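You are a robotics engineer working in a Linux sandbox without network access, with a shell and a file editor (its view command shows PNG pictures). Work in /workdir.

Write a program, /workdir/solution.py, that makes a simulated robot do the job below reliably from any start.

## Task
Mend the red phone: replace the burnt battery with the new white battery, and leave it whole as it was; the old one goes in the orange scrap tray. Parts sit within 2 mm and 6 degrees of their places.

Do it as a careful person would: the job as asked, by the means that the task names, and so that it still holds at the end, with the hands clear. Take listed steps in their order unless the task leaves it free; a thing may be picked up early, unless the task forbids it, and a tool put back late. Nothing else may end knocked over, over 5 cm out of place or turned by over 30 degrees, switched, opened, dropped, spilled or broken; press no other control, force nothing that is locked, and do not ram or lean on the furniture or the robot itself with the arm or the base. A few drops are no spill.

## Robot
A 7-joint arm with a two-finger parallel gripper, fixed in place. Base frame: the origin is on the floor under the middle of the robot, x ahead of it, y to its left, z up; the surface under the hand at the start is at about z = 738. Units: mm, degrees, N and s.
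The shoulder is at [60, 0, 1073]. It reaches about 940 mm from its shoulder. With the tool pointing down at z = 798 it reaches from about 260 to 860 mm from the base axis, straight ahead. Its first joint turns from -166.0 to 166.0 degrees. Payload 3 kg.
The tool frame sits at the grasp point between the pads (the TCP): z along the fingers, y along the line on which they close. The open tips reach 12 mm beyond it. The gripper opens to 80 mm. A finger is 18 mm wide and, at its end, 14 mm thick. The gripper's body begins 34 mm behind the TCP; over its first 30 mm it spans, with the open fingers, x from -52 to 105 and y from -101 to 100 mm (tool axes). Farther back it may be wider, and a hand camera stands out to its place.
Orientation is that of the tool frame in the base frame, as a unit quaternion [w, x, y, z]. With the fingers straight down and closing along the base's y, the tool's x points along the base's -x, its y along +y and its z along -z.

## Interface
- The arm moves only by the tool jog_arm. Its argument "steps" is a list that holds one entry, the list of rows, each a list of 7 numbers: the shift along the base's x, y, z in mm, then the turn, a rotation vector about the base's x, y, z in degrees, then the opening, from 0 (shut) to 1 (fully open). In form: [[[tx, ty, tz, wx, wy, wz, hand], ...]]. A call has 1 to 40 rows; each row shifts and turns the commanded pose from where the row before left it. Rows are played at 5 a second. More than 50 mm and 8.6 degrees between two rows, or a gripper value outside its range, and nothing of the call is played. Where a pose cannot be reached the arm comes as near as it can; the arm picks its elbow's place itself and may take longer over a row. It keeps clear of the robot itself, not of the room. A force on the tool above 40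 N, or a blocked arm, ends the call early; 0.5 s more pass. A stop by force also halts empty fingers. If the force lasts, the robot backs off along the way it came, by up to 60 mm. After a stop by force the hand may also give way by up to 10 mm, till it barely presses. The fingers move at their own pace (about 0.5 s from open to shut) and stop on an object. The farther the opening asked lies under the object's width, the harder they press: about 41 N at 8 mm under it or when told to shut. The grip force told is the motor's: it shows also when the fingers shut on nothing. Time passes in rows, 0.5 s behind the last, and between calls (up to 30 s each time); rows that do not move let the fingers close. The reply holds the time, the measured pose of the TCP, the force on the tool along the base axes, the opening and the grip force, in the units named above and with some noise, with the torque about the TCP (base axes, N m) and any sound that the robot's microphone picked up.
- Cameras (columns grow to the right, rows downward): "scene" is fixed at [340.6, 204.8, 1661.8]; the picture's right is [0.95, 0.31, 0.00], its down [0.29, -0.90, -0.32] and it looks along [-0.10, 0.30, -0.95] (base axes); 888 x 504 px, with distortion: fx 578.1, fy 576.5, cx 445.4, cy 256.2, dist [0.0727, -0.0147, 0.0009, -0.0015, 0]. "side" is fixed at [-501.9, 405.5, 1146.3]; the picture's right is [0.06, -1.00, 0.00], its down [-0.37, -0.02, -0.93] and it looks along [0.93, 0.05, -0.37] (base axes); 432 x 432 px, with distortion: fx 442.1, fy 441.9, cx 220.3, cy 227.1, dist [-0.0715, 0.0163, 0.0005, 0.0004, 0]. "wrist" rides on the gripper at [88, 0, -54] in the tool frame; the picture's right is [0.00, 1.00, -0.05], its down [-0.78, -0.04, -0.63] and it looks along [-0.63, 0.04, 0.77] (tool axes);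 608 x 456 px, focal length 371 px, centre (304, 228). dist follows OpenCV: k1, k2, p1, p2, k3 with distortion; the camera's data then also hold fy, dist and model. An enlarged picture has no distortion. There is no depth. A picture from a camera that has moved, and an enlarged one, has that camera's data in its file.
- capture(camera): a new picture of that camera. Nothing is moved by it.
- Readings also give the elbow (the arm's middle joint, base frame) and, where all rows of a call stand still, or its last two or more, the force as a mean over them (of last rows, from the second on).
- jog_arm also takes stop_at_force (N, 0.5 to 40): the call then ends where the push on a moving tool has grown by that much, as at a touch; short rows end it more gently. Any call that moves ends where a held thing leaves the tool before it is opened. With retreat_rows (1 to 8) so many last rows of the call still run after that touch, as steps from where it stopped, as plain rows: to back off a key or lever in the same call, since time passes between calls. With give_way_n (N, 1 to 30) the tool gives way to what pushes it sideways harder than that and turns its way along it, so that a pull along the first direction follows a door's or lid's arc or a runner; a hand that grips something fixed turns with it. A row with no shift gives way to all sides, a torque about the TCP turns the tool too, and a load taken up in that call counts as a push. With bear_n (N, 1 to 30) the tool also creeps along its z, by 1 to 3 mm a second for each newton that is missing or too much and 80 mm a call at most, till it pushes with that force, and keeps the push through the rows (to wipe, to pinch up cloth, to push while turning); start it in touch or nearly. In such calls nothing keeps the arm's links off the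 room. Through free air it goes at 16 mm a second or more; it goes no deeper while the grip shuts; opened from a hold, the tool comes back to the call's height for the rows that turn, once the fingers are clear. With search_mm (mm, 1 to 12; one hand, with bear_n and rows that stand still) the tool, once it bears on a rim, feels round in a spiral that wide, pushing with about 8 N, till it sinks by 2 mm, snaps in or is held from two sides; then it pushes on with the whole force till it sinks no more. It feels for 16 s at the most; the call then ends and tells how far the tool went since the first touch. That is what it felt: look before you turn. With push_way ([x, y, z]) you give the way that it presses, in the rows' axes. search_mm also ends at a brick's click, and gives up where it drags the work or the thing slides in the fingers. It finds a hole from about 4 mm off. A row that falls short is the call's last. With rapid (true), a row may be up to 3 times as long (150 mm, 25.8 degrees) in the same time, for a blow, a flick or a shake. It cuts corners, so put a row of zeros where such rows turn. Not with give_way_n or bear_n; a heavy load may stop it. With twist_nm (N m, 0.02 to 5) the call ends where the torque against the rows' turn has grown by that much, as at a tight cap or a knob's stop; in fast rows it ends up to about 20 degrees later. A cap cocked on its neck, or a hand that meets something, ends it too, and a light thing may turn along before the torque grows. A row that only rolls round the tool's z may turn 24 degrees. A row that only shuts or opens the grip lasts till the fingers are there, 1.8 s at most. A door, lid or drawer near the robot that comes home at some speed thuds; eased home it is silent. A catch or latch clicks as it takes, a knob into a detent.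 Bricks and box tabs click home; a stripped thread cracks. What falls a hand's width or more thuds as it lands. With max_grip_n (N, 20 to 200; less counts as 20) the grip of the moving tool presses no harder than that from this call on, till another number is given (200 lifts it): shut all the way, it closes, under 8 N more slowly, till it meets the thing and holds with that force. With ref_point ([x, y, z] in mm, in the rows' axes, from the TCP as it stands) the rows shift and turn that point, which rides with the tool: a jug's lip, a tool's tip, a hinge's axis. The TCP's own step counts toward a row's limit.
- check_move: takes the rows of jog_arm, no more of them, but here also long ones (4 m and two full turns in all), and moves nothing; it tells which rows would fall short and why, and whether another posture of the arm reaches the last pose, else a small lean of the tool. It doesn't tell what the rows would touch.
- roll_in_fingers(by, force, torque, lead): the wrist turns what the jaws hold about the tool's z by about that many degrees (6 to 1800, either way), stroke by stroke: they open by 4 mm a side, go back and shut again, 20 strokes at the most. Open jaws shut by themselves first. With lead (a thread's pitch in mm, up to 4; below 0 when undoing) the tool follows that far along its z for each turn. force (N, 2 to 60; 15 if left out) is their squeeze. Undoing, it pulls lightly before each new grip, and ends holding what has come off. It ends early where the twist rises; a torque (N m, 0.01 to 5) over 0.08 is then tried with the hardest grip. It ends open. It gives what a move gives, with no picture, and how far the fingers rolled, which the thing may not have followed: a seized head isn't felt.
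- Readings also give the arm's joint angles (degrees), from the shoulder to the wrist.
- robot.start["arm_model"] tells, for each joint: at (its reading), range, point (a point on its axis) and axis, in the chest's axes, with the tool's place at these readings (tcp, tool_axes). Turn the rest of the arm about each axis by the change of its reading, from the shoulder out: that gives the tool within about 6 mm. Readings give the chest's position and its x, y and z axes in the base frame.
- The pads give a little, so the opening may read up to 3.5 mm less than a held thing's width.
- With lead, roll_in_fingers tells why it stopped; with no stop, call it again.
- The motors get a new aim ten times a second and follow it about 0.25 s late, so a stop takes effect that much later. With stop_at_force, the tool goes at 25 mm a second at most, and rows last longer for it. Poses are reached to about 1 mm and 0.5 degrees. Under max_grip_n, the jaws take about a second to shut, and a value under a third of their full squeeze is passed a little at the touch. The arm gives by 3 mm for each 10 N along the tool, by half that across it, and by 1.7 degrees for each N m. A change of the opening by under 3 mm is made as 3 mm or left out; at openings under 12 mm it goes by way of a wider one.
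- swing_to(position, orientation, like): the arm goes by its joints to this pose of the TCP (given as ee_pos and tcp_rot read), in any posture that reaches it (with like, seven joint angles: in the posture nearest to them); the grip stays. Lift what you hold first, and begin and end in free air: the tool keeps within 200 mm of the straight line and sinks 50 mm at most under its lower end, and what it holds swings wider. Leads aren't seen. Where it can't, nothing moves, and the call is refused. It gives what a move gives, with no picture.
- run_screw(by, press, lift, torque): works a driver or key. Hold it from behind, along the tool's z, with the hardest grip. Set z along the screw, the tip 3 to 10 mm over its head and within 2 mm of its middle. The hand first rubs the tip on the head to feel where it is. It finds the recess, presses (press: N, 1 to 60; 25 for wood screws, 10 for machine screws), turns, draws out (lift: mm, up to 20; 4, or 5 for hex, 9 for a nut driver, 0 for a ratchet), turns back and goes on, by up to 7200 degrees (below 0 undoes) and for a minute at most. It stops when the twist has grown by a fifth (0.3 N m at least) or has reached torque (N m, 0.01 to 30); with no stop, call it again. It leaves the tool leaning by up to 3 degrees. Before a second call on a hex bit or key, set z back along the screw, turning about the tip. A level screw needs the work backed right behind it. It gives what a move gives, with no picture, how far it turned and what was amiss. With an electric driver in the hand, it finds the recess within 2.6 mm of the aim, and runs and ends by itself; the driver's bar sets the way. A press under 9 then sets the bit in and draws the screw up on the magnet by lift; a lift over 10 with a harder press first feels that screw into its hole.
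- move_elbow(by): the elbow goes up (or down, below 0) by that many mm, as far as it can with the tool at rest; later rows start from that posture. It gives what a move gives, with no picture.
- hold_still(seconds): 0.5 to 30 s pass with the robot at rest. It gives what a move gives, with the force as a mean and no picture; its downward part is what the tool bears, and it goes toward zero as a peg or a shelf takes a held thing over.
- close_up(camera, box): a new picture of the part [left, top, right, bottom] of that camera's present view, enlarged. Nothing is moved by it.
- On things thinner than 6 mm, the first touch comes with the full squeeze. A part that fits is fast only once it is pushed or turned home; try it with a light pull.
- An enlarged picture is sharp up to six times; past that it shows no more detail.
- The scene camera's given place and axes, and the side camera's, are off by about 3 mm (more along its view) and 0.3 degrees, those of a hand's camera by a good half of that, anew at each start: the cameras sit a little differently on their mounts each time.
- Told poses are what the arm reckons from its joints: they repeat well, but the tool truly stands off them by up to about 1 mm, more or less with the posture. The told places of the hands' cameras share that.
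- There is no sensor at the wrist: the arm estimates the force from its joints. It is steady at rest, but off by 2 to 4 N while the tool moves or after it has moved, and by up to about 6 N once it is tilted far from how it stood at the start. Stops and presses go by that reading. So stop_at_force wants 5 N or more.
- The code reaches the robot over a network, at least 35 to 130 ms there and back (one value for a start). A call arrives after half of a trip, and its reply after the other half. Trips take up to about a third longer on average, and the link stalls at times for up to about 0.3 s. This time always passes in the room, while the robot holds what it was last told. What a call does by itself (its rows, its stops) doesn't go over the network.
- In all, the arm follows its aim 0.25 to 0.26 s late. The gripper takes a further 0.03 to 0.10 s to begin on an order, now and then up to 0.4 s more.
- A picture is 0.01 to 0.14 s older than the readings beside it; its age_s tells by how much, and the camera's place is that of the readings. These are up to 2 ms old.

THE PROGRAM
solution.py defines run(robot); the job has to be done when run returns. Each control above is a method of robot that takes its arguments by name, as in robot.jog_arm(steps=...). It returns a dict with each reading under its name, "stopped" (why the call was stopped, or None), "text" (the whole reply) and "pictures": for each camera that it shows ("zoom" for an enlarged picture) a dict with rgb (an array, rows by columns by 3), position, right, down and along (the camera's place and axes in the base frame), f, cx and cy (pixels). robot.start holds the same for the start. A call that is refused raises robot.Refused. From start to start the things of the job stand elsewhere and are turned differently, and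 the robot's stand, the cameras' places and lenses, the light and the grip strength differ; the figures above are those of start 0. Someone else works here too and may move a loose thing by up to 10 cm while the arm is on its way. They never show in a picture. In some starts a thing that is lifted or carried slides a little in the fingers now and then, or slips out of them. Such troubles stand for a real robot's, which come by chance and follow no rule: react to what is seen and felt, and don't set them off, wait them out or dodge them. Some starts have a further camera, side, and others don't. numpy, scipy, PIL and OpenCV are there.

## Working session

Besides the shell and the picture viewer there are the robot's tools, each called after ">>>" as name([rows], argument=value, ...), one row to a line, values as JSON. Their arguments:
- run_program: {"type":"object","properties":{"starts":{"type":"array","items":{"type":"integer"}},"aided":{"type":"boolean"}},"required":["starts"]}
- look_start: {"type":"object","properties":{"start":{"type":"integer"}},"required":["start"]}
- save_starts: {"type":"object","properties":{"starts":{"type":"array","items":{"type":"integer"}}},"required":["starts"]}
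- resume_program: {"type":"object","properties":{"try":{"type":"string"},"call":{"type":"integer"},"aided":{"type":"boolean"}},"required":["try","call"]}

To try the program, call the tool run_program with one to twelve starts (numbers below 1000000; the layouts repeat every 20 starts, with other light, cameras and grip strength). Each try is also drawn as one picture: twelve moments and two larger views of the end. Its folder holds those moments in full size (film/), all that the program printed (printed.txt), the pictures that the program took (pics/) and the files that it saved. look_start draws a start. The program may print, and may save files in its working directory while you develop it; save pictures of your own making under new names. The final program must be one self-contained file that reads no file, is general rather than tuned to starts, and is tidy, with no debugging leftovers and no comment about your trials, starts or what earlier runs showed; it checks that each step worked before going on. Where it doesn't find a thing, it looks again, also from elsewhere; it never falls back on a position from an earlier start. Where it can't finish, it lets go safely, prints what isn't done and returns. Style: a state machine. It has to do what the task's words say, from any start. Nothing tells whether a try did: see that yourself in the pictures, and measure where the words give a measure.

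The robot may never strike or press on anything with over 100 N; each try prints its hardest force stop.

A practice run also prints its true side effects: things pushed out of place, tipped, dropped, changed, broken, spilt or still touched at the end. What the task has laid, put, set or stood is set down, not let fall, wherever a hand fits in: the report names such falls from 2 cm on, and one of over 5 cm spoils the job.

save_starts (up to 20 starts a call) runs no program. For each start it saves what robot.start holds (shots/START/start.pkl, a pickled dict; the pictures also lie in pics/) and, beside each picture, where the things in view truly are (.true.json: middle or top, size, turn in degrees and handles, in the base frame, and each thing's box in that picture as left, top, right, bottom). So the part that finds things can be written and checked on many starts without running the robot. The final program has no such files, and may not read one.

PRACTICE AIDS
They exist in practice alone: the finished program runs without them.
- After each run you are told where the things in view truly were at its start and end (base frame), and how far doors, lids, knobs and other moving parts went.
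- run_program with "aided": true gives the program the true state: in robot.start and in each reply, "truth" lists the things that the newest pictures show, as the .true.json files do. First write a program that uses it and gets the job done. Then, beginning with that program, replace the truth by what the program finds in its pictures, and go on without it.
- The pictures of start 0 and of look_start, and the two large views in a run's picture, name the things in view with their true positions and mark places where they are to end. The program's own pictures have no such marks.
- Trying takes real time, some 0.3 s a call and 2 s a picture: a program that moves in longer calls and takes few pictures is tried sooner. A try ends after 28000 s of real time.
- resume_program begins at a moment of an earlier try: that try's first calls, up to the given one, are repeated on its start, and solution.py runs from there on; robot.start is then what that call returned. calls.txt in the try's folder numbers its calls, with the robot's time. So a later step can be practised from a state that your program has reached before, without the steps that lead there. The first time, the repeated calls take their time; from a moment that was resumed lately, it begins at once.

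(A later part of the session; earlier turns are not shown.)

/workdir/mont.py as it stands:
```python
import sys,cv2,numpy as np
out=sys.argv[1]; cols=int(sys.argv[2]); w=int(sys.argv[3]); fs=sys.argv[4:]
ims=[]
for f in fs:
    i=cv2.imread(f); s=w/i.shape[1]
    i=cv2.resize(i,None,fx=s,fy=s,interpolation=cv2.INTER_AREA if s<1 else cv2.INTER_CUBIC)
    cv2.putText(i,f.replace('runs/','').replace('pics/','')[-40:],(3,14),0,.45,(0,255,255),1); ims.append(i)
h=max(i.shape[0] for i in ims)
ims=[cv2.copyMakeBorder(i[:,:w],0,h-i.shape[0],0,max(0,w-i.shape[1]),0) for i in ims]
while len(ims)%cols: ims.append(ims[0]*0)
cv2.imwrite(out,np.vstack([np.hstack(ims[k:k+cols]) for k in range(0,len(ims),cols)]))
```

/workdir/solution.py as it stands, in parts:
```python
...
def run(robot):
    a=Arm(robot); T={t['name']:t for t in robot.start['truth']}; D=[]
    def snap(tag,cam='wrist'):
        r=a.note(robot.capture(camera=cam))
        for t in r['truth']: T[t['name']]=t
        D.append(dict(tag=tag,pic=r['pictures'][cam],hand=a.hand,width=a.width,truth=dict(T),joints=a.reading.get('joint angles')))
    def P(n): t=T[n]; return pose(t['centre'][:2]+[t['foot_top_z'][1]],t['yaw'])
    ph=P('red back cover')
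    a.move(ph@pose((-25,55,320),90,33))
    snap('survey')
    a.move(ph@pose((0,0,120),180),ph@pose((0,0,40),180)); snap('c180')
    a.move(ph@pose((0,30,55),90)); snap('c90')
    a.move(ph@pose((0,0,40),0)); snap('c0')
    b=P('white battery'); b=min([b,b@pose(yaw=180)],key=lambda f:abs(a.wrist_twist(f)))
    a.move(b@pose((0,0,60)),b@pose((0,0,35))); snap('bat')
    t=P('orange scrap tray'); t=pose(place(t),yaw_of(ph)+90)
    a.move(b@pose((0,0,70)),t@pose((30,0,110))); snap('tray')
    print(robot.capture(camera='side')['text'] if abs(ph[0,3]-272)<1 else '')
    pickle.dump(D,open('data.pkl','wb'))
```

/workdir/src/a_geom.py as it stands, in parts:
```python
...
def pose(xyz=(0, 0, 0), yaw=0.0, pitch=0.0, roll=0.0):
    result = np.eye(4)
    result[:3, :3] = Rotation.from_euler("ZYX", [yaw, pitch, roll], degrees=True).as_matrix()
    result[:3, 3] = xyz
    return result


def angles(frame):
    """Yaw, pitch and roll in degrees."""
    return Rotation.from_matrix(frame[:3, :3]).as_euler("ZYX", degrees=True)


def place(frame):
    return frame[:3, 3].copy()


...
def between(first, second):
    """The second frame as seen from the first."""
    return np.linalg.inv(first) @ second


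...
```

View /tmp/m.png

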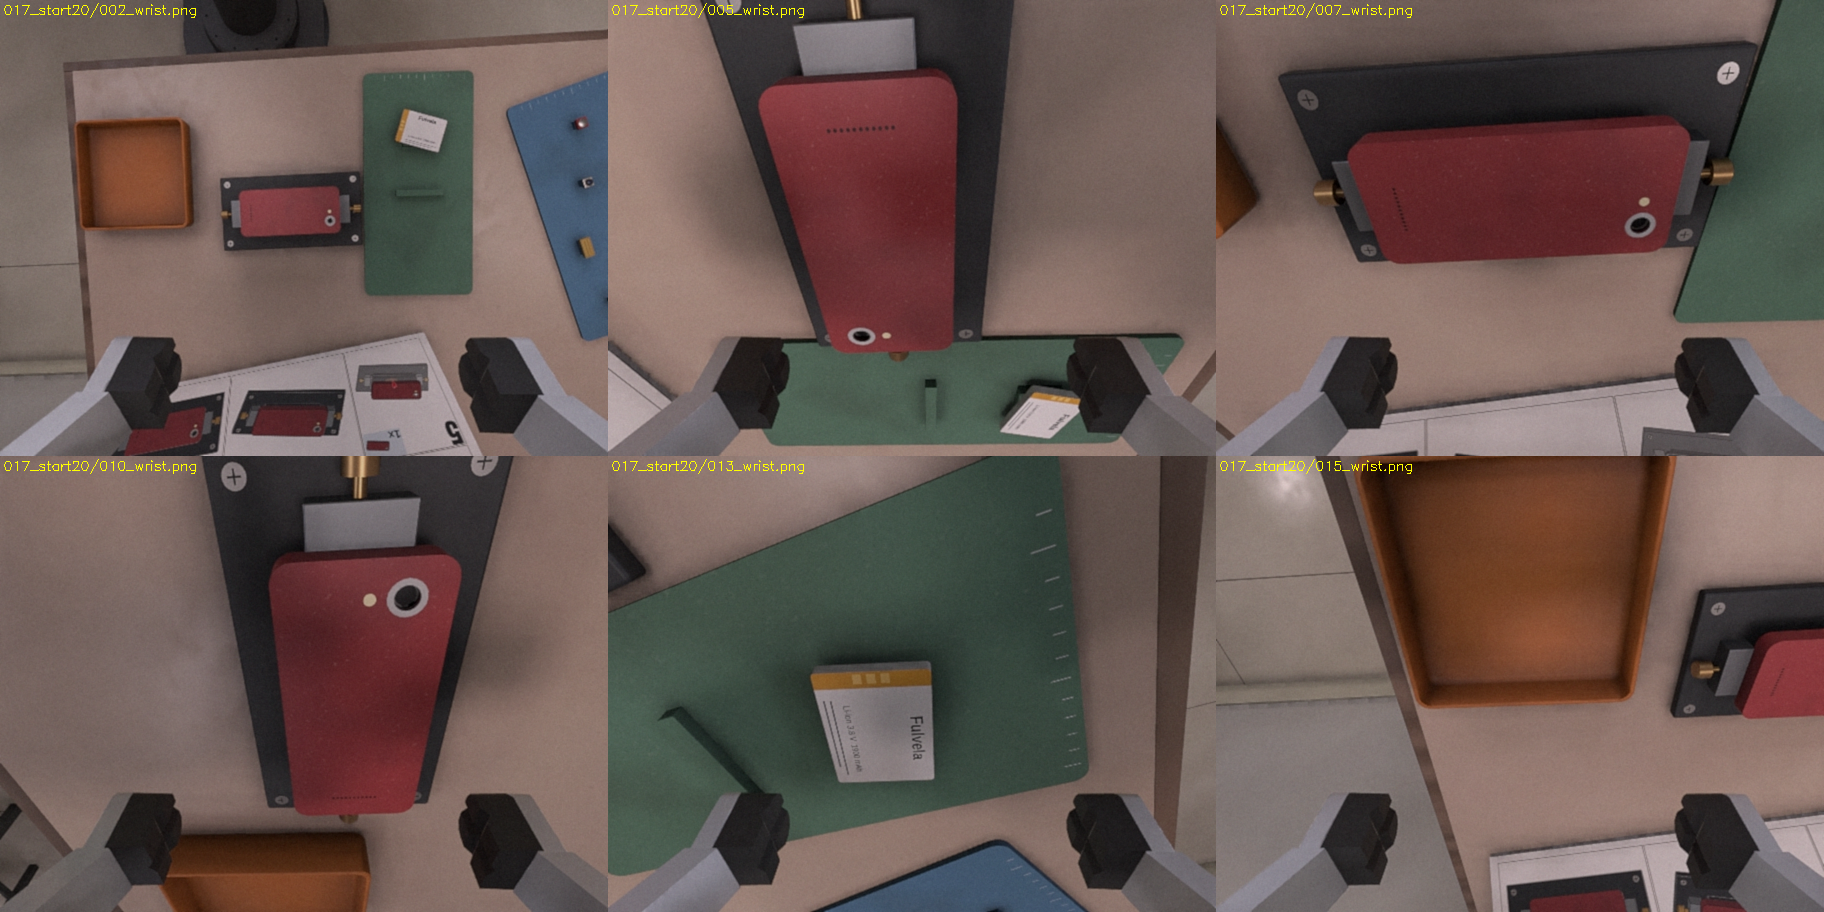

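View /workdir/start0/pics/000_scene.png

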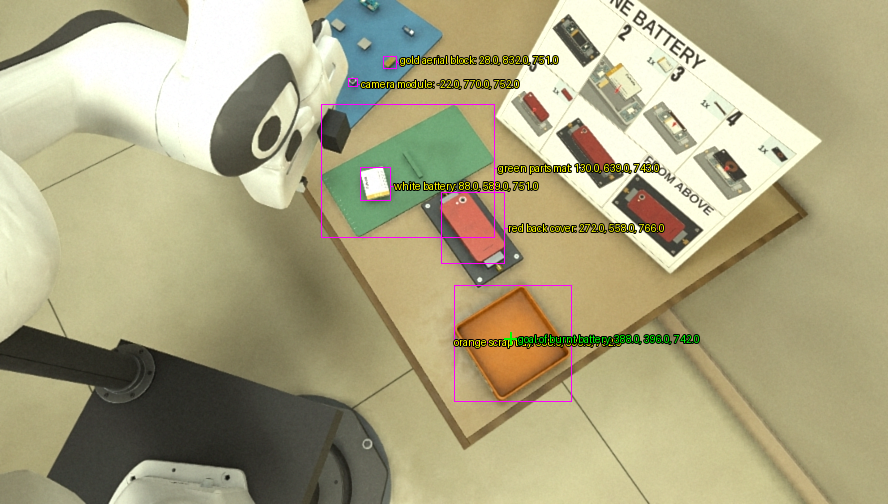

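```bash
cd /workdir && for d in runs/0*; do echo $d $(ls $d/pics | grep png | tr '\n' ' '); done
```

```text
runs/002_start0 000_scene.png 000_side.png 000_wrist.png 001_zoom.png 002_zoom.png 003_zoom.png 004_zoom.png 005_zoom.png 006_zoom.png 007_zoom.png 009_wrist.png 010_zoom.png 011_zoom.png 012_zoom.png 013_zoom.png 016_wrist.png 018_wrist.png 020_wrist.png
runs/003_start0 000_scene.png 000_side.png 000_wrist.png 003_side.png 004_zoom.png 007_wrist.png 008_zoom.png 017_zoom.png 018_wrist.png 019_zoom.png 027_scene.png 028_zoom.png 029_zoom.png 031_wrist.png 032_zoom.png 035_wrist.png 036_zoom.png 038_wrist.png 039_zoom.png 040_zoom.png
runs/004_start0 041_zoom.png 054_side.png 055_zoom.png 063_scene.png 064_zoom.png 065_zoom.png 067_wrist.png 068_zoom.png 071_wrist.png 072_zoom.png 073_wrist.png 074_zoom.png 075_wrist.png 076_zoom.png 078_wrist.png 079_zoom.png 080_zoom.png
runs/005_start0 081_zoom.png 084_wrist.png 085_zoom.png 086_wrist.png 087_zoom.png 091_side.png 092_zoom.png 093_wrist.png 094_zoom.png 098_wrist.png 099_zoom.png 100_zoom.png 102_wrist.png 103_zoom.png 115_zoom.png 116_wrist.png 117_zoom.png
runs/006_start0 109_wrist.png 110_zoom.png 121_side.png 122_zoom.png 123_wrist.png 124_zoom.png
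runs/007_start0 111_wrist.png 112_zoom.png 113_side.png 114_zoom.png 128_zoom.png 129_wrist.png 130_zoom.png
runs/008_start0 102_wrist.png 103_zoom.png 104_side.png 105_zoom.png 113_zoom.png 114_wrist.png 115_zoom.png
runs/009_start0 116_zoom.png 143_wrist.png 144_zoom.png 145_side.png 146_zoom.png
runs/010_start0 162_wrist.png 163_zoom.png 208_scene.png 209_zoom.png 216_wrist.png 217_zoom.png
runs/011_start0 219_zoom.png 272_wrist.png 273_zoom.png
runs/012_start0 220_zoom.png 234_wrist.png 235_zoom.png 283_wrist.png 284_zoom.png 285_side.png 286_zoom.png
runs/013_start0 243_wrist.png 244_zoom.png 292_wrist.png 293_zoom.png 294_side.png 295_zoom.png
runs/014_start0 297_zoom.png 304_wrist.png 305_zoom.png 306_side.png 307_zoom.png 323_zoom.png
runs/015_start0 325_zoom.png 347_side.png 348_zoom.png 352_zoom.png 373_zoom.png 378_zoom.png
runs/017_start20 000_scene.png 000_side.png 000_wrist.png 002_wrist.png 005_wrist.png 007_wrist.png 010_wrist.png 013_wrist.png 015_wrist.png 016_side.png
```

```bash
cd /workdir && python3 mont.py /tmp/m.png 3 608 runs/003_start0/pics/0{18,31,35}_wrist.png runs/004_start0/pics/0{67,71,78}_wrist.png runs/009_start0/pics/143_wrist.png runs/010_start0/pics/{162,216}_wrist.png
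```

```text
(no output)
```

View /tmp/m.png

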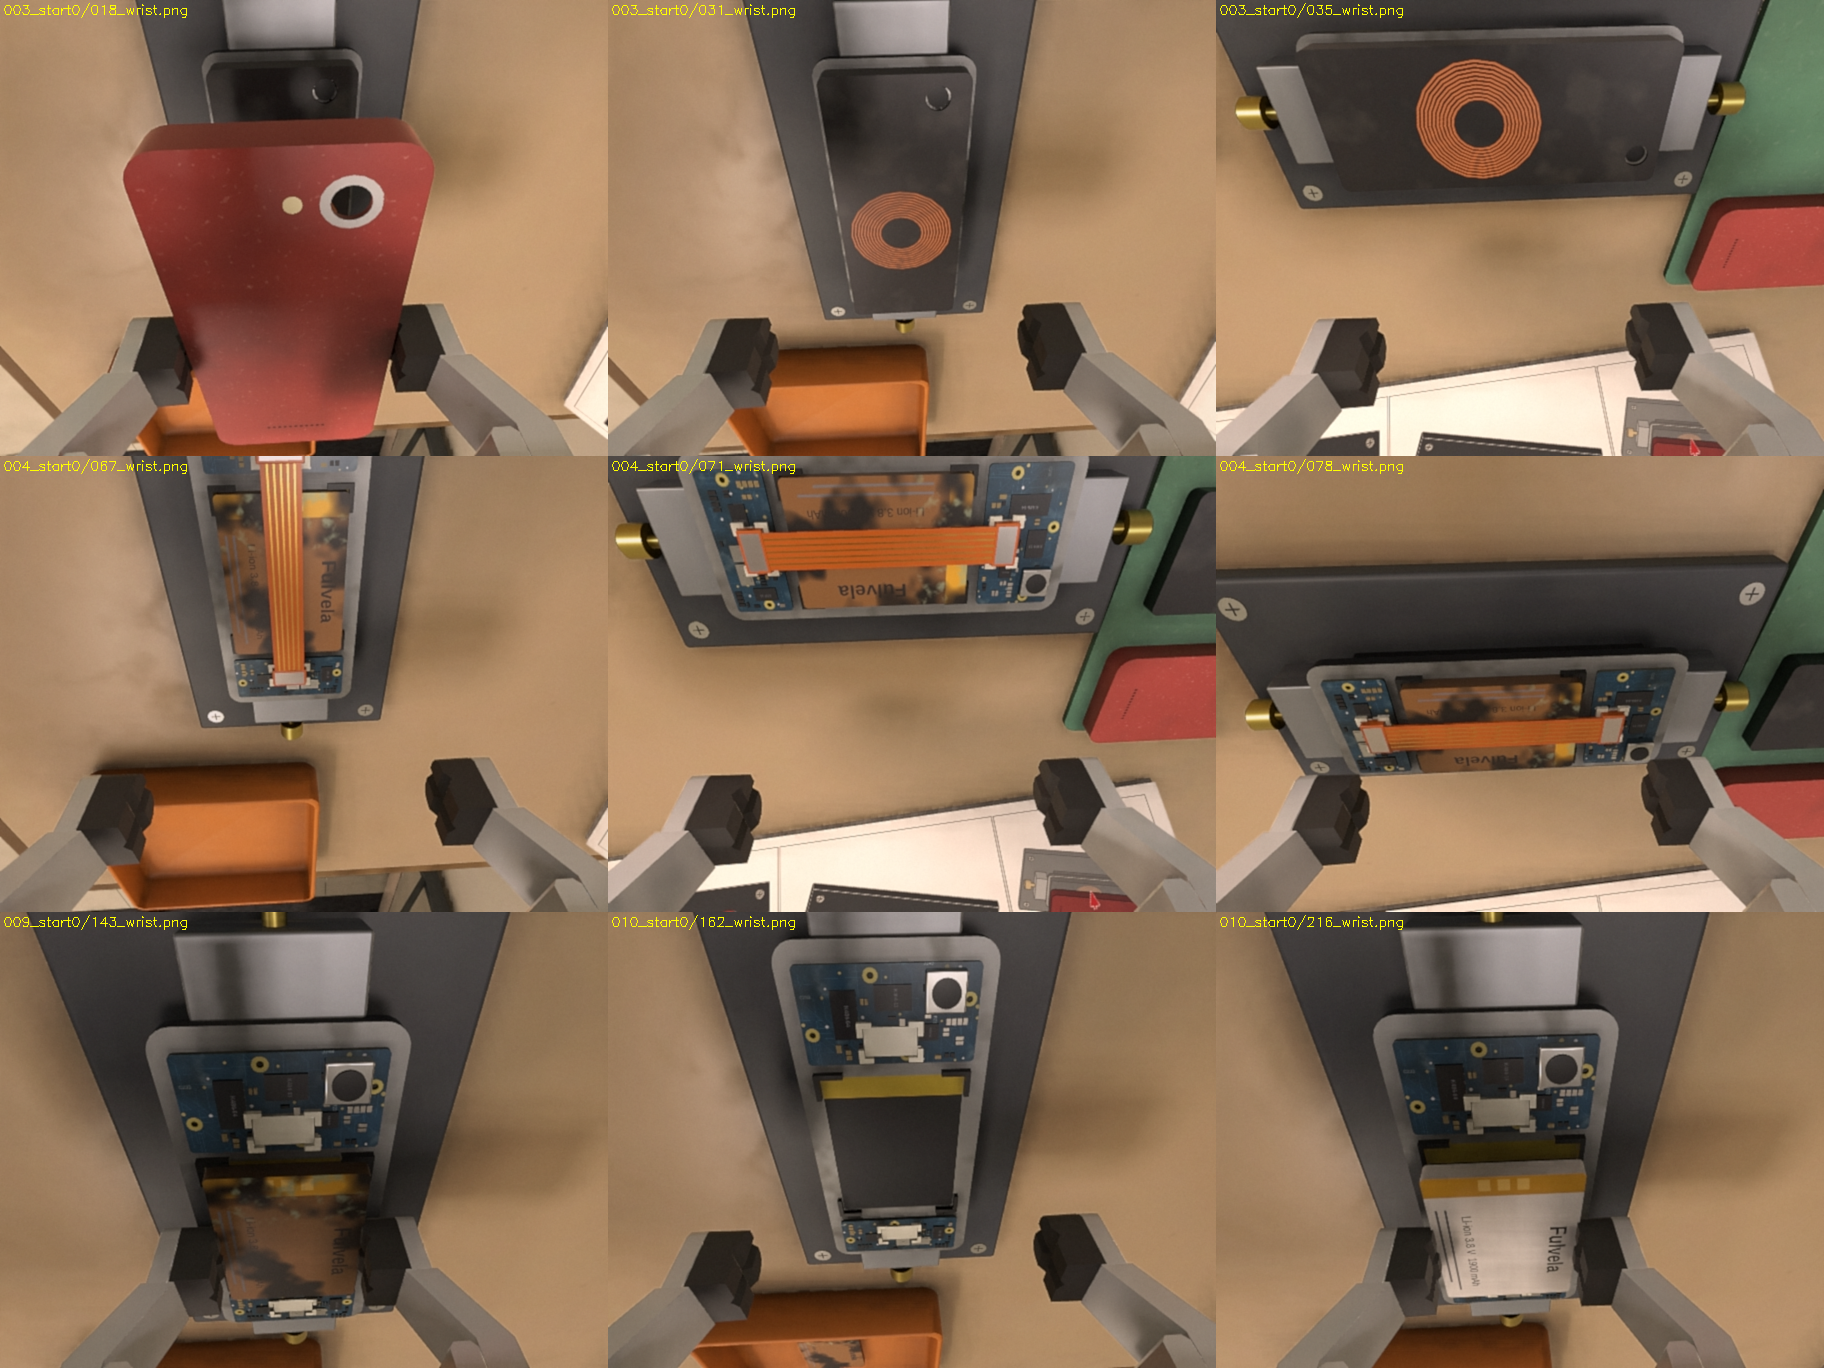

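```bash
cd /workdir && sed -i 's/t@pose((30,0,110))/t@pose((-35,0,110))/; /camera=.side./d' solution.py && tail -8 solution.py
```

```text
    a.move(ph@pose((0,0,120),180),ph@pose((0,0,40),180)); snap('c180')
    a.move(ph@pose((0,30,55),90)); snap('c90')
    a.move(ph@pose((0,0,40),0)); snap('c0')
    b=P('white battery'); b=min([b,b@pose(yaw=180)],key=lambda f:abs(a.wrist_twist(f)))
    a.move(b@pose((0,0,60)),b@pose((0,0,35))); snap('bat')
    t=P('orange scrap tray'); t=pose(place(t),yaw_of(ph)+90)
    a.move(b@pose((0,0,70)),t@pose((-35,0,110))); snap('tray')
    pickle.dump(D,open('data.pkl','wb'))
```

>>> run_program(starts=[21,22,23,24,25,26,27,28,29,30], aided=true)

```text
start 21: the program ran to its end; ended at 24 s after 12 calls; force stops 0; side effects: none; picture: runs/018_start21/film.png
truly, at the start (base frame, mm): white battery middle [55.0, 666.0, 752.0], turned -36.0 degrees; red back cover middle [245.0, 630.0, 767.0], turned -38.0 degrees; scrap top [389.0, 516.0, 742.0], turned -39.0 degrees; green parts mat middle [78.0, 724.0, 744.0], turned -26.0 degrees
truly, at the end (base frame, mm): white battery middle [55.0, 666.0, 752.0], turned -36.0 degrees; red back cover middle [245.0, 630.0, 767.0], turned -38.0 degrees; scrap top [389.0, 516.0, 742.0], turned -39.0 degrees; orange scrap tray middle [389.0, 516.0, 754.0], turned -39.0 degrees; green parts mat middle [78.0, 724.0, 744.0], turned -26.0 degrees; leaflet middle [463.0, 856.0, 863.0], turned -42.0 degrees

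start 22: the program ran to its end; ended at 22 s after 12 calls; force stops 0; side effects: none; picture: runs/018_start22/film.png
truly, at the start (base frame, mm): white battery middle [527.0, 360.0, 758.0], turned 69.0 degrees; red back cover middle [608.0, 164.0, 774.0], turned -90.0 degrees; scrap top [494.0, 36.0, 749.0], turned -87.0 degrees; green parts mat middle [592.0, 348.0, 751.0], turned -100.0 degrees; orange scrap tray middle [494.0, 36.0, 760.0], turned -87.0 degrees; red buzzer motor middle [546.0, 557.0, 760.0], turned -83.0 degrees; camera module middle [609.0, 550.0, 760.0], turned -83.0 degrees
truly, at the end (base frame, mm): white battery middle [527.0, 360.0, 758.0], turned 69.0 degrees; red back cover middle [608.0, 164.0, 774.0], turned -90.0 degrees; scrap top [494.0, 36.0, 749.0], turned -87.0 degrees; orange scrap tray middle [494.0, 36.0, 760.0], turned -87.0 degrees; green parts mat middle [592.0, 348.0, 751.0], turned -100.0 degrees; leaflet middle [874.0, 141.0, 871.0], turned -87.0 degrees

start 23: the program ran to its end; ended at 23 s after 12 calls; force stops 0; side effects: none; picture: runs/018_start23/film.png
truly, at the start (base frame, mm): white battery middle [130.0, 670.0, 758.0], turned -59.0 degrees; red back cover middle [327.0, 518.0, 774.0], turned -51.0 degrees; scrap top [458.0, 383.0, 749.0], turned -51.0 degrees; orange scrap tray middle [458.0, 383.0, 760.0], turned -51.0 degrees; green parts mat middle [183.0, 698.0, 750.0], turned -60.0 degrees; leaflet middle [551.0, 671.0, 872.0], turned -53.0 degrees
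truly, at the end (base frame, mm): white battery middle [130.0, 670.0, 758.0], turned -59.0 degrees; red back cover middle [327.0, 518.0, 774.0], turned -51.0 degrees; scrap top [458.0, 383.0, 749.0], turned -51.0 degrees; orange scrap tray middle [458.0, 383.0, 760.0], turned -51.0 degrees; leaflet middle [551.0, 671.0, 872.0], turned -53.0 degrees; green parts mat middle [183.0, 698.0, 750.0], turned -60.0 degrees

start 24: the program ran to its end; ended at 24 s after 12 calls; force stops 0; side effects: none; picture: runs/018_start24/film.png
truly, at the start (base frame, mm): white battery middle [77.0, 614.0, 757.0], turned -55.0 degrees; red back cover middle [292.0, 556.0, 772.0], turned -43.0 degrees; scrap top [371.0, 373.0, 748.0], turned -53.0 degrees; orange scrap tray middle [371.0, 373.0, 760.0], turned -53.0 degrees
truly, at the end (base frame, mm): white battery middle [77.0, 614.0, 757.0], turned -55.0 degrees; red back cover middle [292.0, 556.0, 772.0], turned -43.0 degrees; scrap top [371.0, 373.0, 748.0], turned -53.0 degrees; orange scrap tray middle [371.0, 373.0, 760.0], turned -53.0 degrees; green parts mat middle [123.0, 651.0, 749.0], turned -54.0 degrees

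start 25: the program ran to its end; ended at 24 s after 12 calls; force stops 0; side effects: none; picture: runs/018_start25/film.png
truly, at the start (base frame, mm): white battery middle [100.0, 650.0, 757.0], turned -26.0 degrees; red back cover middle [307.0, 580.0, 773.0], turned -44.0 degrees; scrap top [463.0, 475.0, 747.0], turned -22.0 degrees
truly, at the end (base frame, mm): white battery middle [100.0, 650.0, 757.0], turned -26.0 degrees; red back cover middle [307.0, 580.0, 773.0], turned -44.0 degrees; scrap top [463.0, 475.0, 747.0], turned -22.0 degrees; orange scrap tray middle [463.0, 475.0, 758.0], turned -22.0 degrees; leaflet middle [552.0, 779.0, 874.0], turned -37.0 degrees; green parts mat middle [138.0, 699.0, 749.0], turned -36.0 degrees

start 26: the program ran to its end; ended at 25 s after 12 calls; force stops 0; side effects: none; picture: runs/018_start26/film.png
truly, at the start (base frame, mm): white battery middle [166.0, 556.0, 751.0], turned 160.0 degrees; red back cover middle [327.0, 487.0, 766.0], turned -49.0 degrees; scrap top [361.0, 312.0, 741.0], turned -12.0 degrees; red buzzer motor middle [-54.0, 720.0, 752.0], turned -46.0 degrees; green parts mat middle [201.0, 605.0, 743.0], turned -33.0 degrees; camera module middle [5.0, 755.0, 752.0], turned -46.0 degrees; gold aerial block middle [74.0, 788.0, 751.0], turned -46.0 degrees; blue parts mat middle [3.0, 810.0, 743.0], turned -46.0 degrees
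truly, at the end (base frame, mm): white battery middle [166.0, 556.0, 751.0], turned 160.0 degrees; black inner cover middle [327.0, 487.0, 766.0], turned -49.0 degrees; red back cover middle [327.0, 487.0, 766.0], turned -49.0 degrees; scrap top [361.0, 312.0, 741.0], turned -12.0 degrees; orange scrap tray middle [361.0, 312.0, 752.0], turned -12.0 degrees; green parts mat middle [201.0, 605.0, 743.0], turned -33.0 degrees; leaflet middle [492.0, 710.0, 862.0], turned -45.0 degrees

start 27: the program ran to its end; ended at 24 s after 12 calls; force stops 0; side effects: none; picture: runs/018_start27/film.png
truly, at the start (base frame, mm): white battery middle [129.0, 590.0, 747.0], turned -65.0 degrees; red back cover middle [323.0, 462.0, 763.0], turned -47.0 degrees; scrap top [387.0, 272.0, 738.0], turned -50.0 degrees; green parts mat middle [175.0, 635.0, 739.0], turned -48.0 degrees; camera module middle [17.0, 759.0, 747.0], turned -45.0 degrees; gold aerial block middle [83.0, 794.0, 746.0], turned -45.0 degrees; red buzzer motor middle [-39.0, 722.0, 747.0], turned -45.0 degrees; orange scrap tray middle [387.0, 272.0, 750.0], turned -50.0 degrees; narrow blue board middle [122.0, 856.0, 746.0], turned -45.0 degrees; square shield can middle [44.0, 834.0, 746.0], turned -45.0 degrees; blue parts mat middle [17.0, 811.0, 739.0], turned -45.0 degrees; leaflet middle [569.0, 636.0, 866.0], turned -44.0 degrees
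truly, at the end (base frame, mm): white battery middle [129.0, 590.0, 747.0], turned -65.0 degrees; red back cover middle [323.0, 462.0, 763.0], turned -47.0 degrees; scrap top [387.0, 272.0, 738.0], turned -50.0 degrees; orange scrap tray middle [387.0, 272.0, 750.0], turned -50.0 degrees; leaflet middle [569.0, 636.0, 866.0], turned -44.0 degrees

start 28: the program ran to its end; ended at 23 s after 12 calls; force stops 0; side effects: none; picture: runs/018_start28/film.png
truly, at the start (base frame, mm): white battery middle [109.0, 723.0, 749.0], turned 119.0 degrees; red back cover middle [330.0, 628.0, 764.0], turned -45.0 degrees; scrap top [375.0, 415.0, 740.0], turned -42.0 degrees; orange scrap tray middle [375.0, 415.0, 752.0], turned -42.0 degrees
truly, at the end (base frame, mm): white battery middle [109.0, 723.0, 749.0], turned 119.0 degrees; red back cover middle [330.0, 628.0, 764.0], turned -45.0 degrees; scrap top [375.0, 415.0, 740.0], turned -42.0 degrees; orange scrap tray middle [375.0, 415.0, 752.0], turned -42.0 degrees

start 29: the program ran to its end; ended at 23 s after 12 calls; force stops 0; side effects: none; picture: runs/018_start29/film.png
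truly, at the start (base frame, mm): white battery middle [132.0, 714.0, 751.0], turned 125.0 degrees; red back cover middle [296.0, 638.0, 768.0], turned -44.0 degrees; scrap top [434.0, 524.0, 742.0], turned -37.0 degrees
truly, at the end (base frame, mm): white battery middle [132.0, 714.0, 751.0], turned 125.0 degrees; red back cover middle [296.0, 638.0, 768.0], turned -44.0 degrees; scrap top [434.0, 524.0, 742.0], turned -37.0 degrees; orange scrap tray middle [434.0, 524.0, 753.0], turned -37.0 degrees; green parts mat middle [169.0, 768.0, 743.0], turned -31.0 degrees; leaflet middle [500.0, 824.0, 869.0], turned -43.0 degrees

start 30: the program ran to its end; ended at 23 s after 12 calls; force stops 0; side effects: none; picture: runs/018_start30/film.png
truly, at the start (base frame, mm): white battery middle [116.0, 532.0, 750.0], turned 117.0 degrees; red back cover middle [292.0, 443.0, 767.0], turned -52.0 degrees; scrap top [397.0, 318.0, 741.0], turned -62.0 degrees; orange scrap tray middle [397.0, 318.0, 751.0], turned -62.0 degrees
truly, at the end (base frame, mm): white battery middle [116.0, 532.0, 750.0], turned 117.0 degrees; red back cover middle [292.0, 443.0, 767.0], turned -52.0 degrees; scrap top [397.0, 318.0, 741.0], turned -62.0 degrees; orange scrap tray middle [397.0, 318.0, 751.0], turned -62.0 degrees; green parts mat middle [162.0, 569.0, 742.0], turned -53.0 degrees; leaflet middle [496.0, 654.0, 861.0], turned -52.0 degrees
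```

>>> run_program(starts=[31,32,33,34,35,36,37,38,39], aided=true)

```text
start 31: the program ran to its end; ended at 23 s after 12 calls; force stops 0; side effects: none; picture: runs/019_start31/film.png
truly, at the start (base frame, mm): white battery middle [86.0, 682.0, 750.0], turned 120.0 degrees; red back cover middle [310.0, 549.0, 765.0], turned -51.0 degrees; scrap top [424.0, 415.0, 741.0], turned -66.0 degrees; orange scrap tray middle [424.0, 415.0, 751.0], turned -66.0 degrees
truly, at the end (base frame, mm): white battery middle [86.0, 682.0, 750.0], turned 120.0 degrees; red back cover middle [310.0, 549.0, 765.0], turned -51.0 degrees; scrap top [424.0, 415.0, 741.0], turned -66.0 degrees; orange scrap tray middle [424.0, 415.0, 751.0], turned -66.0 degrees; leaflet middle [541.0, 733.0, 867.0], turned -43.0 degrees

start 32: the program ran to its end; ended at 24 s after 12 calls; force stops 0; side effects: none; picture: runs/019_start32/film.png
truly, at the start (base frame, mm): white battery middle [386.0, 460.0, 746.0], turned 109.0 degrees; red back cover middle [490.0, 305.0, 762.0], turned -85.0 degrees; scrap top [447.0, 108.0, 737.0], turned -64.0 degrees; green parts mat middle [441.0, 471.0, 739.0], turned -82.0 degrees; camera module middle [417.0, 703.0, 748.0], turned -81.0 degrees; red buzzer motor middle [346.0, 708.0, 747.0], turned -81.0 degrees; gold aerial block middle [494.0, 690.0, 747.0], turned -81.0 degrees; orange scrap tray middle [447.0, 108.0, 748.0], turned -64.0 degrees
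truly, at the end (base frame, mm): white battery middle [386.0, 460.0, 746.0], turned 109.0 degrees; red back cover middle [490.0, 305.0, 762.0], turned -85.0 degrees; scrap top [447.0, 108.0, 737.0], turned -64.0 degrees; orange scrap tray middle [447.0, 108.0, 748.0], turned -64.0 degrees; green parts mat middle [441.0, 471.0, 739.0], turned -82.0 degrees; leaflet middle [788.0, 335.0, 858.0], turned -100.0 degrees

start 33: the program ran to its end; ended at 22 s after 12 calls; force stops 0; side effects: none; picture: runs/019_start33/film.png
truly, at the start (base frame, mm): white battery middle [145.0, 590.0, 754.0], turned 120.0 degrees; red back cover middle [349.0, 558.0, 771.0], turned -41.0 degrees; scrap top [418.0, 400.0, 745.0], turned -56.0 degrees; orange scrap tray middle [418.0, 400.0, 756.0], turned -56.0 degrees
truly, at the end (base frame, mm): white battery middle [145.0, 590.0, 754.0], turned 120.0 degrees; red back cover middle [349.0, 558.0, 771.0], turned -41.0 degrees; scrap top [418.0, 400.0, 745.0], turned -56.0 degrees; orange scrap tray middle [418.0, 400.0, 756.0], turned -56.0 degrees; green parts mat middle [178.0, 649.0, 747.0], turned -32.0 degrees

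start 34: the program ran to its end; ended at 23 s after 12 calls; force stops 0; side effects: none; picture: runs/019_start34/film.png
truly, at the start (base frame, mm): white battery middle [74.0, 598.0, 754.0], turned -38.0 degrees; red back cover middle [283.0, 528.0, 770.0], turned -45.0 degrees; scrap top [426.0, 403.0, 745.0], turned -44.0 degrees; orange scrap tray middle [426.0, 403.0, 755.0], turned -44.0 degrees; green parts mat middle [122.0, 640.0, 746.0], turned -43.0 degrees; leaflet middle [480.0, 736.0, 865.0], turned -46.0 degrees
truly, at the end (base frame, mm): white battery middle [74.0, 598.0, 754.0], turned -38.0 degrees; red back cover middle [283.0, 528.0, 770.0], turned -45.0 degrees; scrap top [426.0, 403.0, 745.0], turned -44.0 degrees; orange scrap tray middle [426.0, 403.0, 755.0], turned -44.0 degrees; leaflet middle [480.0, 736.0, 865.0], turned -46.0 degrees; green parts mat middle [122.0, 640.0, 746.0], turned -43.0 degrees

start 35: the program ran to its end; ended at 25 s after 12 calls; force stops 0; side effects: none; picture: runs/019_start35/film.png
truly, at the start (base frame, mm): white battery middle [54.0, 667.0, 754.0], turned -49.0 degrees; red back cover middle [291.0, 565.0, 768.0], turned -46.0 degrees; scrap top [452.0, 478.0, 745.0], turned -34.0 degrees; orange scrap tray middle [452.0, 478.0, 755.0], turned -34.0 degrees
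truly, at the end (base frame, mm): white battery middle [54.0, 667.0, 754.0], turned -49.0 degrees; red back cover middle [291.0, 565.0, 768.0], turned -46.0 degrees; scrap top [452.0, 478.0, 745.0], turned -34.0 degrees; orange scrap tray middle [452.0, 478.0, 755.0], turned -34.0 degrees; leaflet middle [536.0, 723.0, 872.0], turned -48.0 degrees; green parts mat middle [111.0, 703.0, 746.0], turned -59.0 degrees

start 36: the program ran to its end; ended at 24 s after 12 calls; force stops 0; side effects: none; picture: runs/019_start36/film.png
truly, at the start (base frame, mm): white battery middle [70.0, 533.0, 750.0], turned -11.0 degrees; red back cover middle [238.0, 477.0, 765.0], turned -45.0 degrees; scrap top [281.0, 300.0, 741.0], turned -4.0 degrees; orange scrap tray middle [281.0, 300.0, 753.0], turned -4.0 degrees; leaflet middle [437.0, 701.0, 868.0], turned -56.0 degrees
truly, at the end (base frame, mm): white battery middle [70.0, 533.0, 750.0], turned -11.0 degrees; red back cover middle [238.0, 477.0, 765.0], turned -45.0 degrees; scrap top [281.0, 300.0, 741.0], turned -4.0 degrees; orange scrap tray middle [281.0, 300.0, 753.0], turned -4.0 degrees; green parts mat middle [108.0, 590.0, 742.0], turned -32.0 degrees

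start 37: the program ran to its end; ended at 24 s after 12 calls; force stops 0; side effects: none; picture: runs/019_start37/film.png
truly, at the start (base frame, mm): white battery middle [43.0, 597.0, 750.0], turned 164.0 degrees; red back cover middle [264.0, 503.0, 765.0], turned -46.0 degrees; scrap top [376.0, 357.0, 741.0], turned -56.0 degrees; orange scrap tray middle [376.0, 357.0, 751.0], turned -56.0 degrees; leaflet middle [483.0, 663.0, 865.0], turned -48.0 degrees
truly, at the end (base frame, mm): white battery middle [43.0, 597.0, 750.0], turned 164.0 degrees; red back cover middle [264.0, 503.0, 765.0], turned -46.0 degrees; scrap top [376.0, 357.0, 741.0], turned -56.0 degrees; orange scrap tray middle [376.0, 357.0, 751.0], turned -56.0 degrees; leaflet middle [483.0, 663.0, 865.0], turned -48.0 degrees; green parts mat middle [85.0, 636.0, 742.0], turned -48.0 degrees

start 38: the program ran to its end; ended at 23 s after 12 calls; force stops 0; side effects: none; picture: runs/019_start38/film.png
truly, at the start (base frame, mm): white battery middle [218.0, 646.0, 752.0], turned 110.0 degrees; red back cover middle [397.0, 521.0, 768.0], turned -49.0 degrees; scrap top [543.0, 388.0, 743.0], turned -51.0 degrees; green parts mat middle [257.0, 699.0, 744.0], turned -39.0 degrees; red buzzer motor middle [47.0, 745.0, 752.0], turned -40.0 degrees; orange scrap tray middle [543.0, 388.0, 753.0], turned -51.0 degrees
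truly, at the end (base frame, mm): white battery middle [218.0, 646.0, 752.0], turned 110.0 degrees; red back cover middle [397.0, 521.0, 768.0], turned -49.0 degrees; scrap top [543.0, 388.0, 743.0], turned -51.0 degrees; orange scrap tray middle [543.0, 388.0, 753.0], turned -51.0 degrees; leaflet middle [652.0, 679.0, 868.0], turned -41.0 degrees; green parts mat middle [257.0, 699.0, 744.0], turned -39.0 degrees

start 39: the program ran to its end; ended at 24 s after 12 calls; force stops 0; side effects: none; picture: runs/019_start39/film.png
truly, at the start (base frame, mm): white battery middle [67.0, 584.0, 758.0], turned -13.0 degrees; red back cover middle [234.0, 539.0, 774.0], turned -38.0 degrees; scrap top [361.0, 415.0, 749.0], turned -41.0 degrees; orange scrap tray middle [361.0, 415.0, 759.0], turned -41.0 degrees; leaflet middle [439.0, 722.0, 871.0], turned -38.0 degrees; green parts mat middle [87.0, 647.0, 750.0], turned -19.0 degrees
truly, at the end (base frame, mm): white battery middle [67.0, 584.0, 758.0], turned -13.0 degrees; red back cover middle [234.0, 539.0, 774.0], turned -38.0 degrees; scrap top [361.0, 415.0, 749.0], turned -41.0 degrees; orange scrap tray middle [361.0, 415.0, 759.0], turned -41.0 degrees; leaflet middle [439.0, 722.0, 871.0], turned -38.0 degrees; green parts mat middle [87.0, 647.0, 750.0], turned -19.0 degrees
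```

```bash
cd /workdir && python3 mont.py /tmp/m.png 5 400 runs/01[789]_start*/pics/002_wrist.png
```

```text
(no output)
```

View /tmp/m.png

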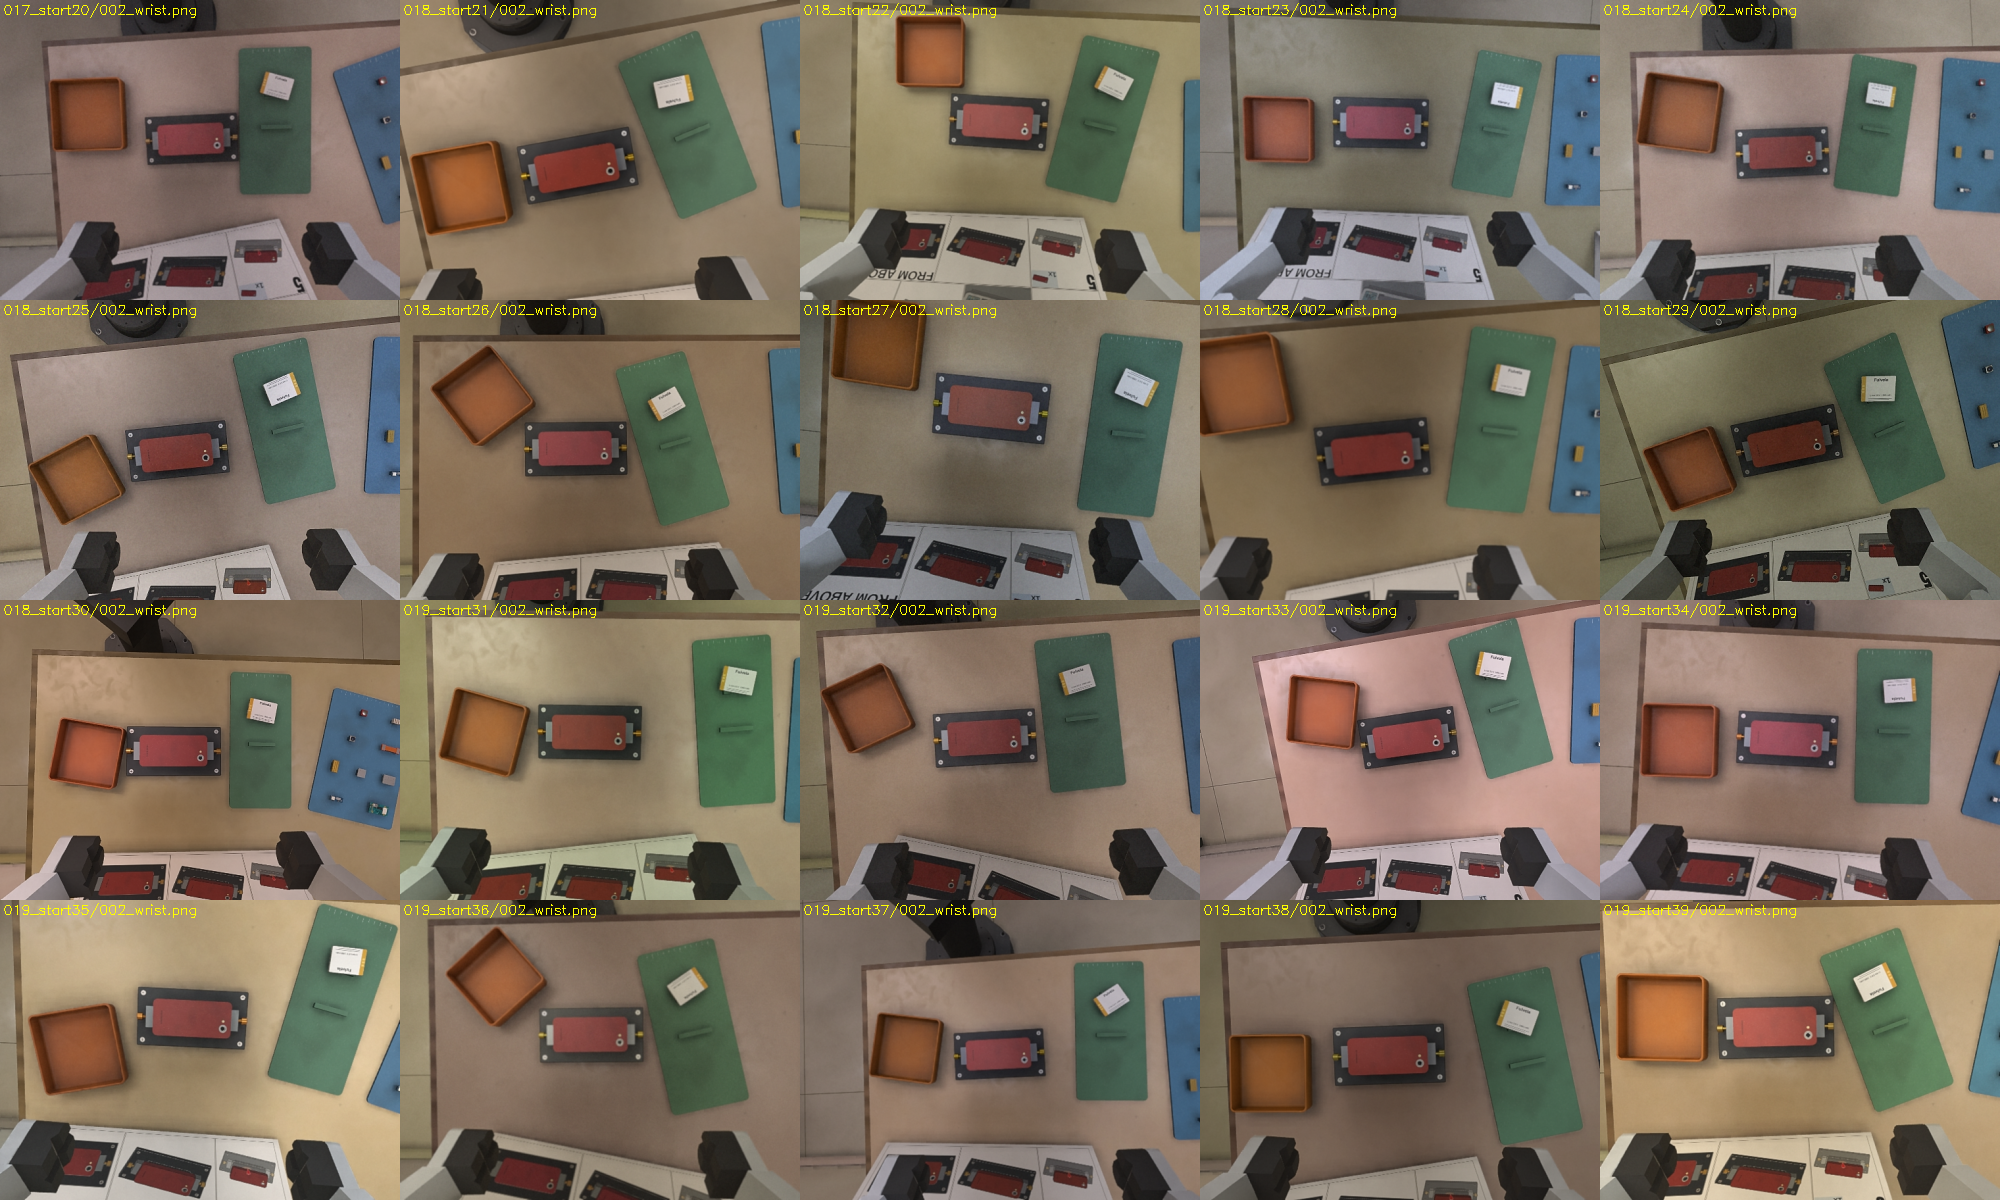

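```bash
cd /workdir && cat > /tmp/t.py <<'E'
import pickle,glob,sys
exec(open('src/a_geom.py').read())
np.set_printoptions(precision=1,suppress=True,linewidth=200)
s=pickle.load(open('shots/3/start.pkl','rb'))
print(s.keys()); print({k:(v if k!='rgb' else v.shape) for k,v in s['pictures']['scene'].items()}); print({k:(v if k!='rgb' else v.shape) for k,v in s['pictures']['wrist'].items()})
for f in sorted(glob.glob('runs/01[789]*/data.pkl'),key=lambda f:f[-11:]):
    D=pickle.load(open(f,'rb')); d=D[3]; t=d['truth']['red back cover']
    if f.endswith('20/data.pkl'): print(t)
    ph=pose(t['centre'][:2]+[t['foot_top_z'][1]],t['yaw']); r=between(ph,d['hand'])
    p=d['pic']; C=pose(p['position']); C[:3,:3]=np.array([p['right'],p['down'],p['along']]).T
    m=between(d['hand'],C)
    print(f[-11:-9],t['size'],d['truth']['white battery']['size'],place(r),angles(r),d['joints'][6],place(m),round(p['f']))
E
python3 /tmp/t.py
```

```text
dict_keys(['stopped', 'text', 'time', 'ee_pos', 'tcp_rot', 'force', 'moment', 'gripper_width', 'grip_force', 'joint angles', 'elbow', 'chest position', 'chest axes', 'pictures', 'arm_model'])
{'position': array([ -95.2,  395. , 2013. ]), 'right': array([ 0.2, -1. ,  0. ]), 'down': array([-0.9, -0.2, -0.3]), 'along': array([ 0.3,  0.1, -1. ]), 'f': 674.3, 'cx': 425.5, 'cy': 251.9, 'fy': 674.4, 'dist': array([ 0.1, -0. , -0. , -0. ,  0. ]), 'model': 'radial', 'age_s': 0.135, 'rgb': (504, 888, 3)}
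{'position': array([ 289.2,  323.4, 1123.5]), 'right': array([-0.1,  1. , -0.1]), 'down': array([0.8, 0.1, 0.6]), 'along': array([ 0.6, -0. , -0.8]), 'f': 372.8, 'cx': 304.0, 'cy': 228.0, 'age_s': 0.131, 'rgb': (456, 608, 3)}
{'name': 'red back cover', 'centre': [272.0, 558.0, 766.0], 'size': [119.0, 55.0, 10.0], 'yaw': -39.0, 'tilt': 0, 'foot_top_z': [761.0, 771.0]}
20 [119.0, 55.0, 10.0] [54.0, 39.0, 5.0] [ -3.4 -15.3  39.6] [-1.6 -1.1  1.1] 102.5 [-86.5  -0.9  62.2] 349
21 [124.0, 57.0, 11.0] [56.0, 41.0, 5.0] [ -1.7 -52.4  30.8] [-7.6 -4.9  4.7] 116.1 [-91.9   3.9  60.9] 406
22 [121.0, 56.0, 11.0] [55.0, 40.0, 5.0] [ 0.5  0.1 40.1] [-0.1  0.   0.2] 87.5 [-88.3   0.4  62.8] 370
23 [124.0, 57.0, 11.0] [56.0, 41.0, 5.0] [ 0.8 -3.6 38. ] [-0.5 -0.5  0.2] 100.4 [-88.1  -5.4  63.3] 346
24 [121.0, 56.0, 11.0] [55.0, 40.0, 5.0] [ 18.1 -11.6  34.9] [-2.5 -1.8  1.5] 105.3 [-86.1   1.9  65.4] 345
25 [124.0, 57.0, 11.0] [56.0, 41.0, 5.0] [-16.7 -44.1  36.7] [-4.9 -3.3  2.6] 117.6 [-90.8  -5.8  63.1] 365
26 [120.0, 55.0, 10.0] [54.0, 39.0, 5.0] [ 0.2  0.4 40.2] [-0.   0.1 -0.3] 116.4 [-91.    2.7  64.5] 390
27 [126.0, 58.0, 11.0] [57.0, 41.0, 5.0] [-0.3 -0.2 40.3] [-0.  -0.   0.3] 90.4 [-85.5   1.6  63. ] 415
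28 [120.0, 55.0, 10.0] [54.0, 39.0, 5.0] [ 14.4 -67.1  32.7] [-9.  -6.7  5.3] 106.4 [-94.5  -0.   66.6] 425
29 [126.0, 58.0, 11.0] [57.0, 41.0, 5.0] [  1.9 -72.5  33.5] [-7.7 -5.8  4.7] 116.1 [-93.4   5.2  64.6] 378
30 [127.0, 59.0, 11.0] [58.0, 42.0, 5.0] [ 0.4  0.4 40.4] [-0.1 -0.   0. ] 109.0 [-87.5  -2.1  64. ] 338
31 [119.0, 55.0, 10.0] [54.0, 39.0, 5.0] [  6.5 -11.3  36.4] [-1.7 -1.8  1.2] 102.7 [-90.9   4.4  62.5] 388
32 [119.0, 55.0, 10.0] [54.0, 39.0, 5.0] [-0.2  0.2 40.1] [-0.2 -0.2 -0. ] 101.4 [-90.1  -4.3  66.4] 392
33 [127.0, 59.0, 11.0] [58.0, 42.0, 5.0] [ 24.8 -28.5  37.8] [-6.8 -4.7  4.2] 100.9 [-91.8  -0.2  63.5] 342
34 [123.0, 57.0, 11.0] [56.0, 40.0, 5.0] [ 0.8 -0.6 40. ] [-0.2  0.   0. ] 99.5 [-89.1   6.1  65. ] 371
35 [118.0, 54.0, 10.0] [54.0, 39.0, 5.0] [ 23.1 -13.   34.6] [-2.1 -1.6  1.2] 109.3 [-88.3  -0.2  60.7] 408
36 [119.0, 55.0, 10.0] [54.0, 39.0, 5.0] [ 0.  -0.1 40.3] [-0.   0.3  0. ] 103.6 [-86.7   4.9  64.6] 405
37 [121.0, 56.0, 11.0] [55.0, 40.0, 5.0] [ 0.1  0.1 40. ] [-0.2  0.3  0. ] 104.7 [-92.3   0.6  61. ] 341
38 [126.0, 58.0, 11.0] [57.0, 41.0, 5.0] [ -1.9 -29.   30.5] [-3.8 -3.1  2.2] 94.2 [-87.9   1.8  66.2] 400
39 [126.0, 58.0, 11.0] [57.0, 41.0, 5.0] [ 0.1  0.1 39.5] [-0.4  0.1 -0. ] 100.9 [-85.9   5.7  63.2] 417
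```

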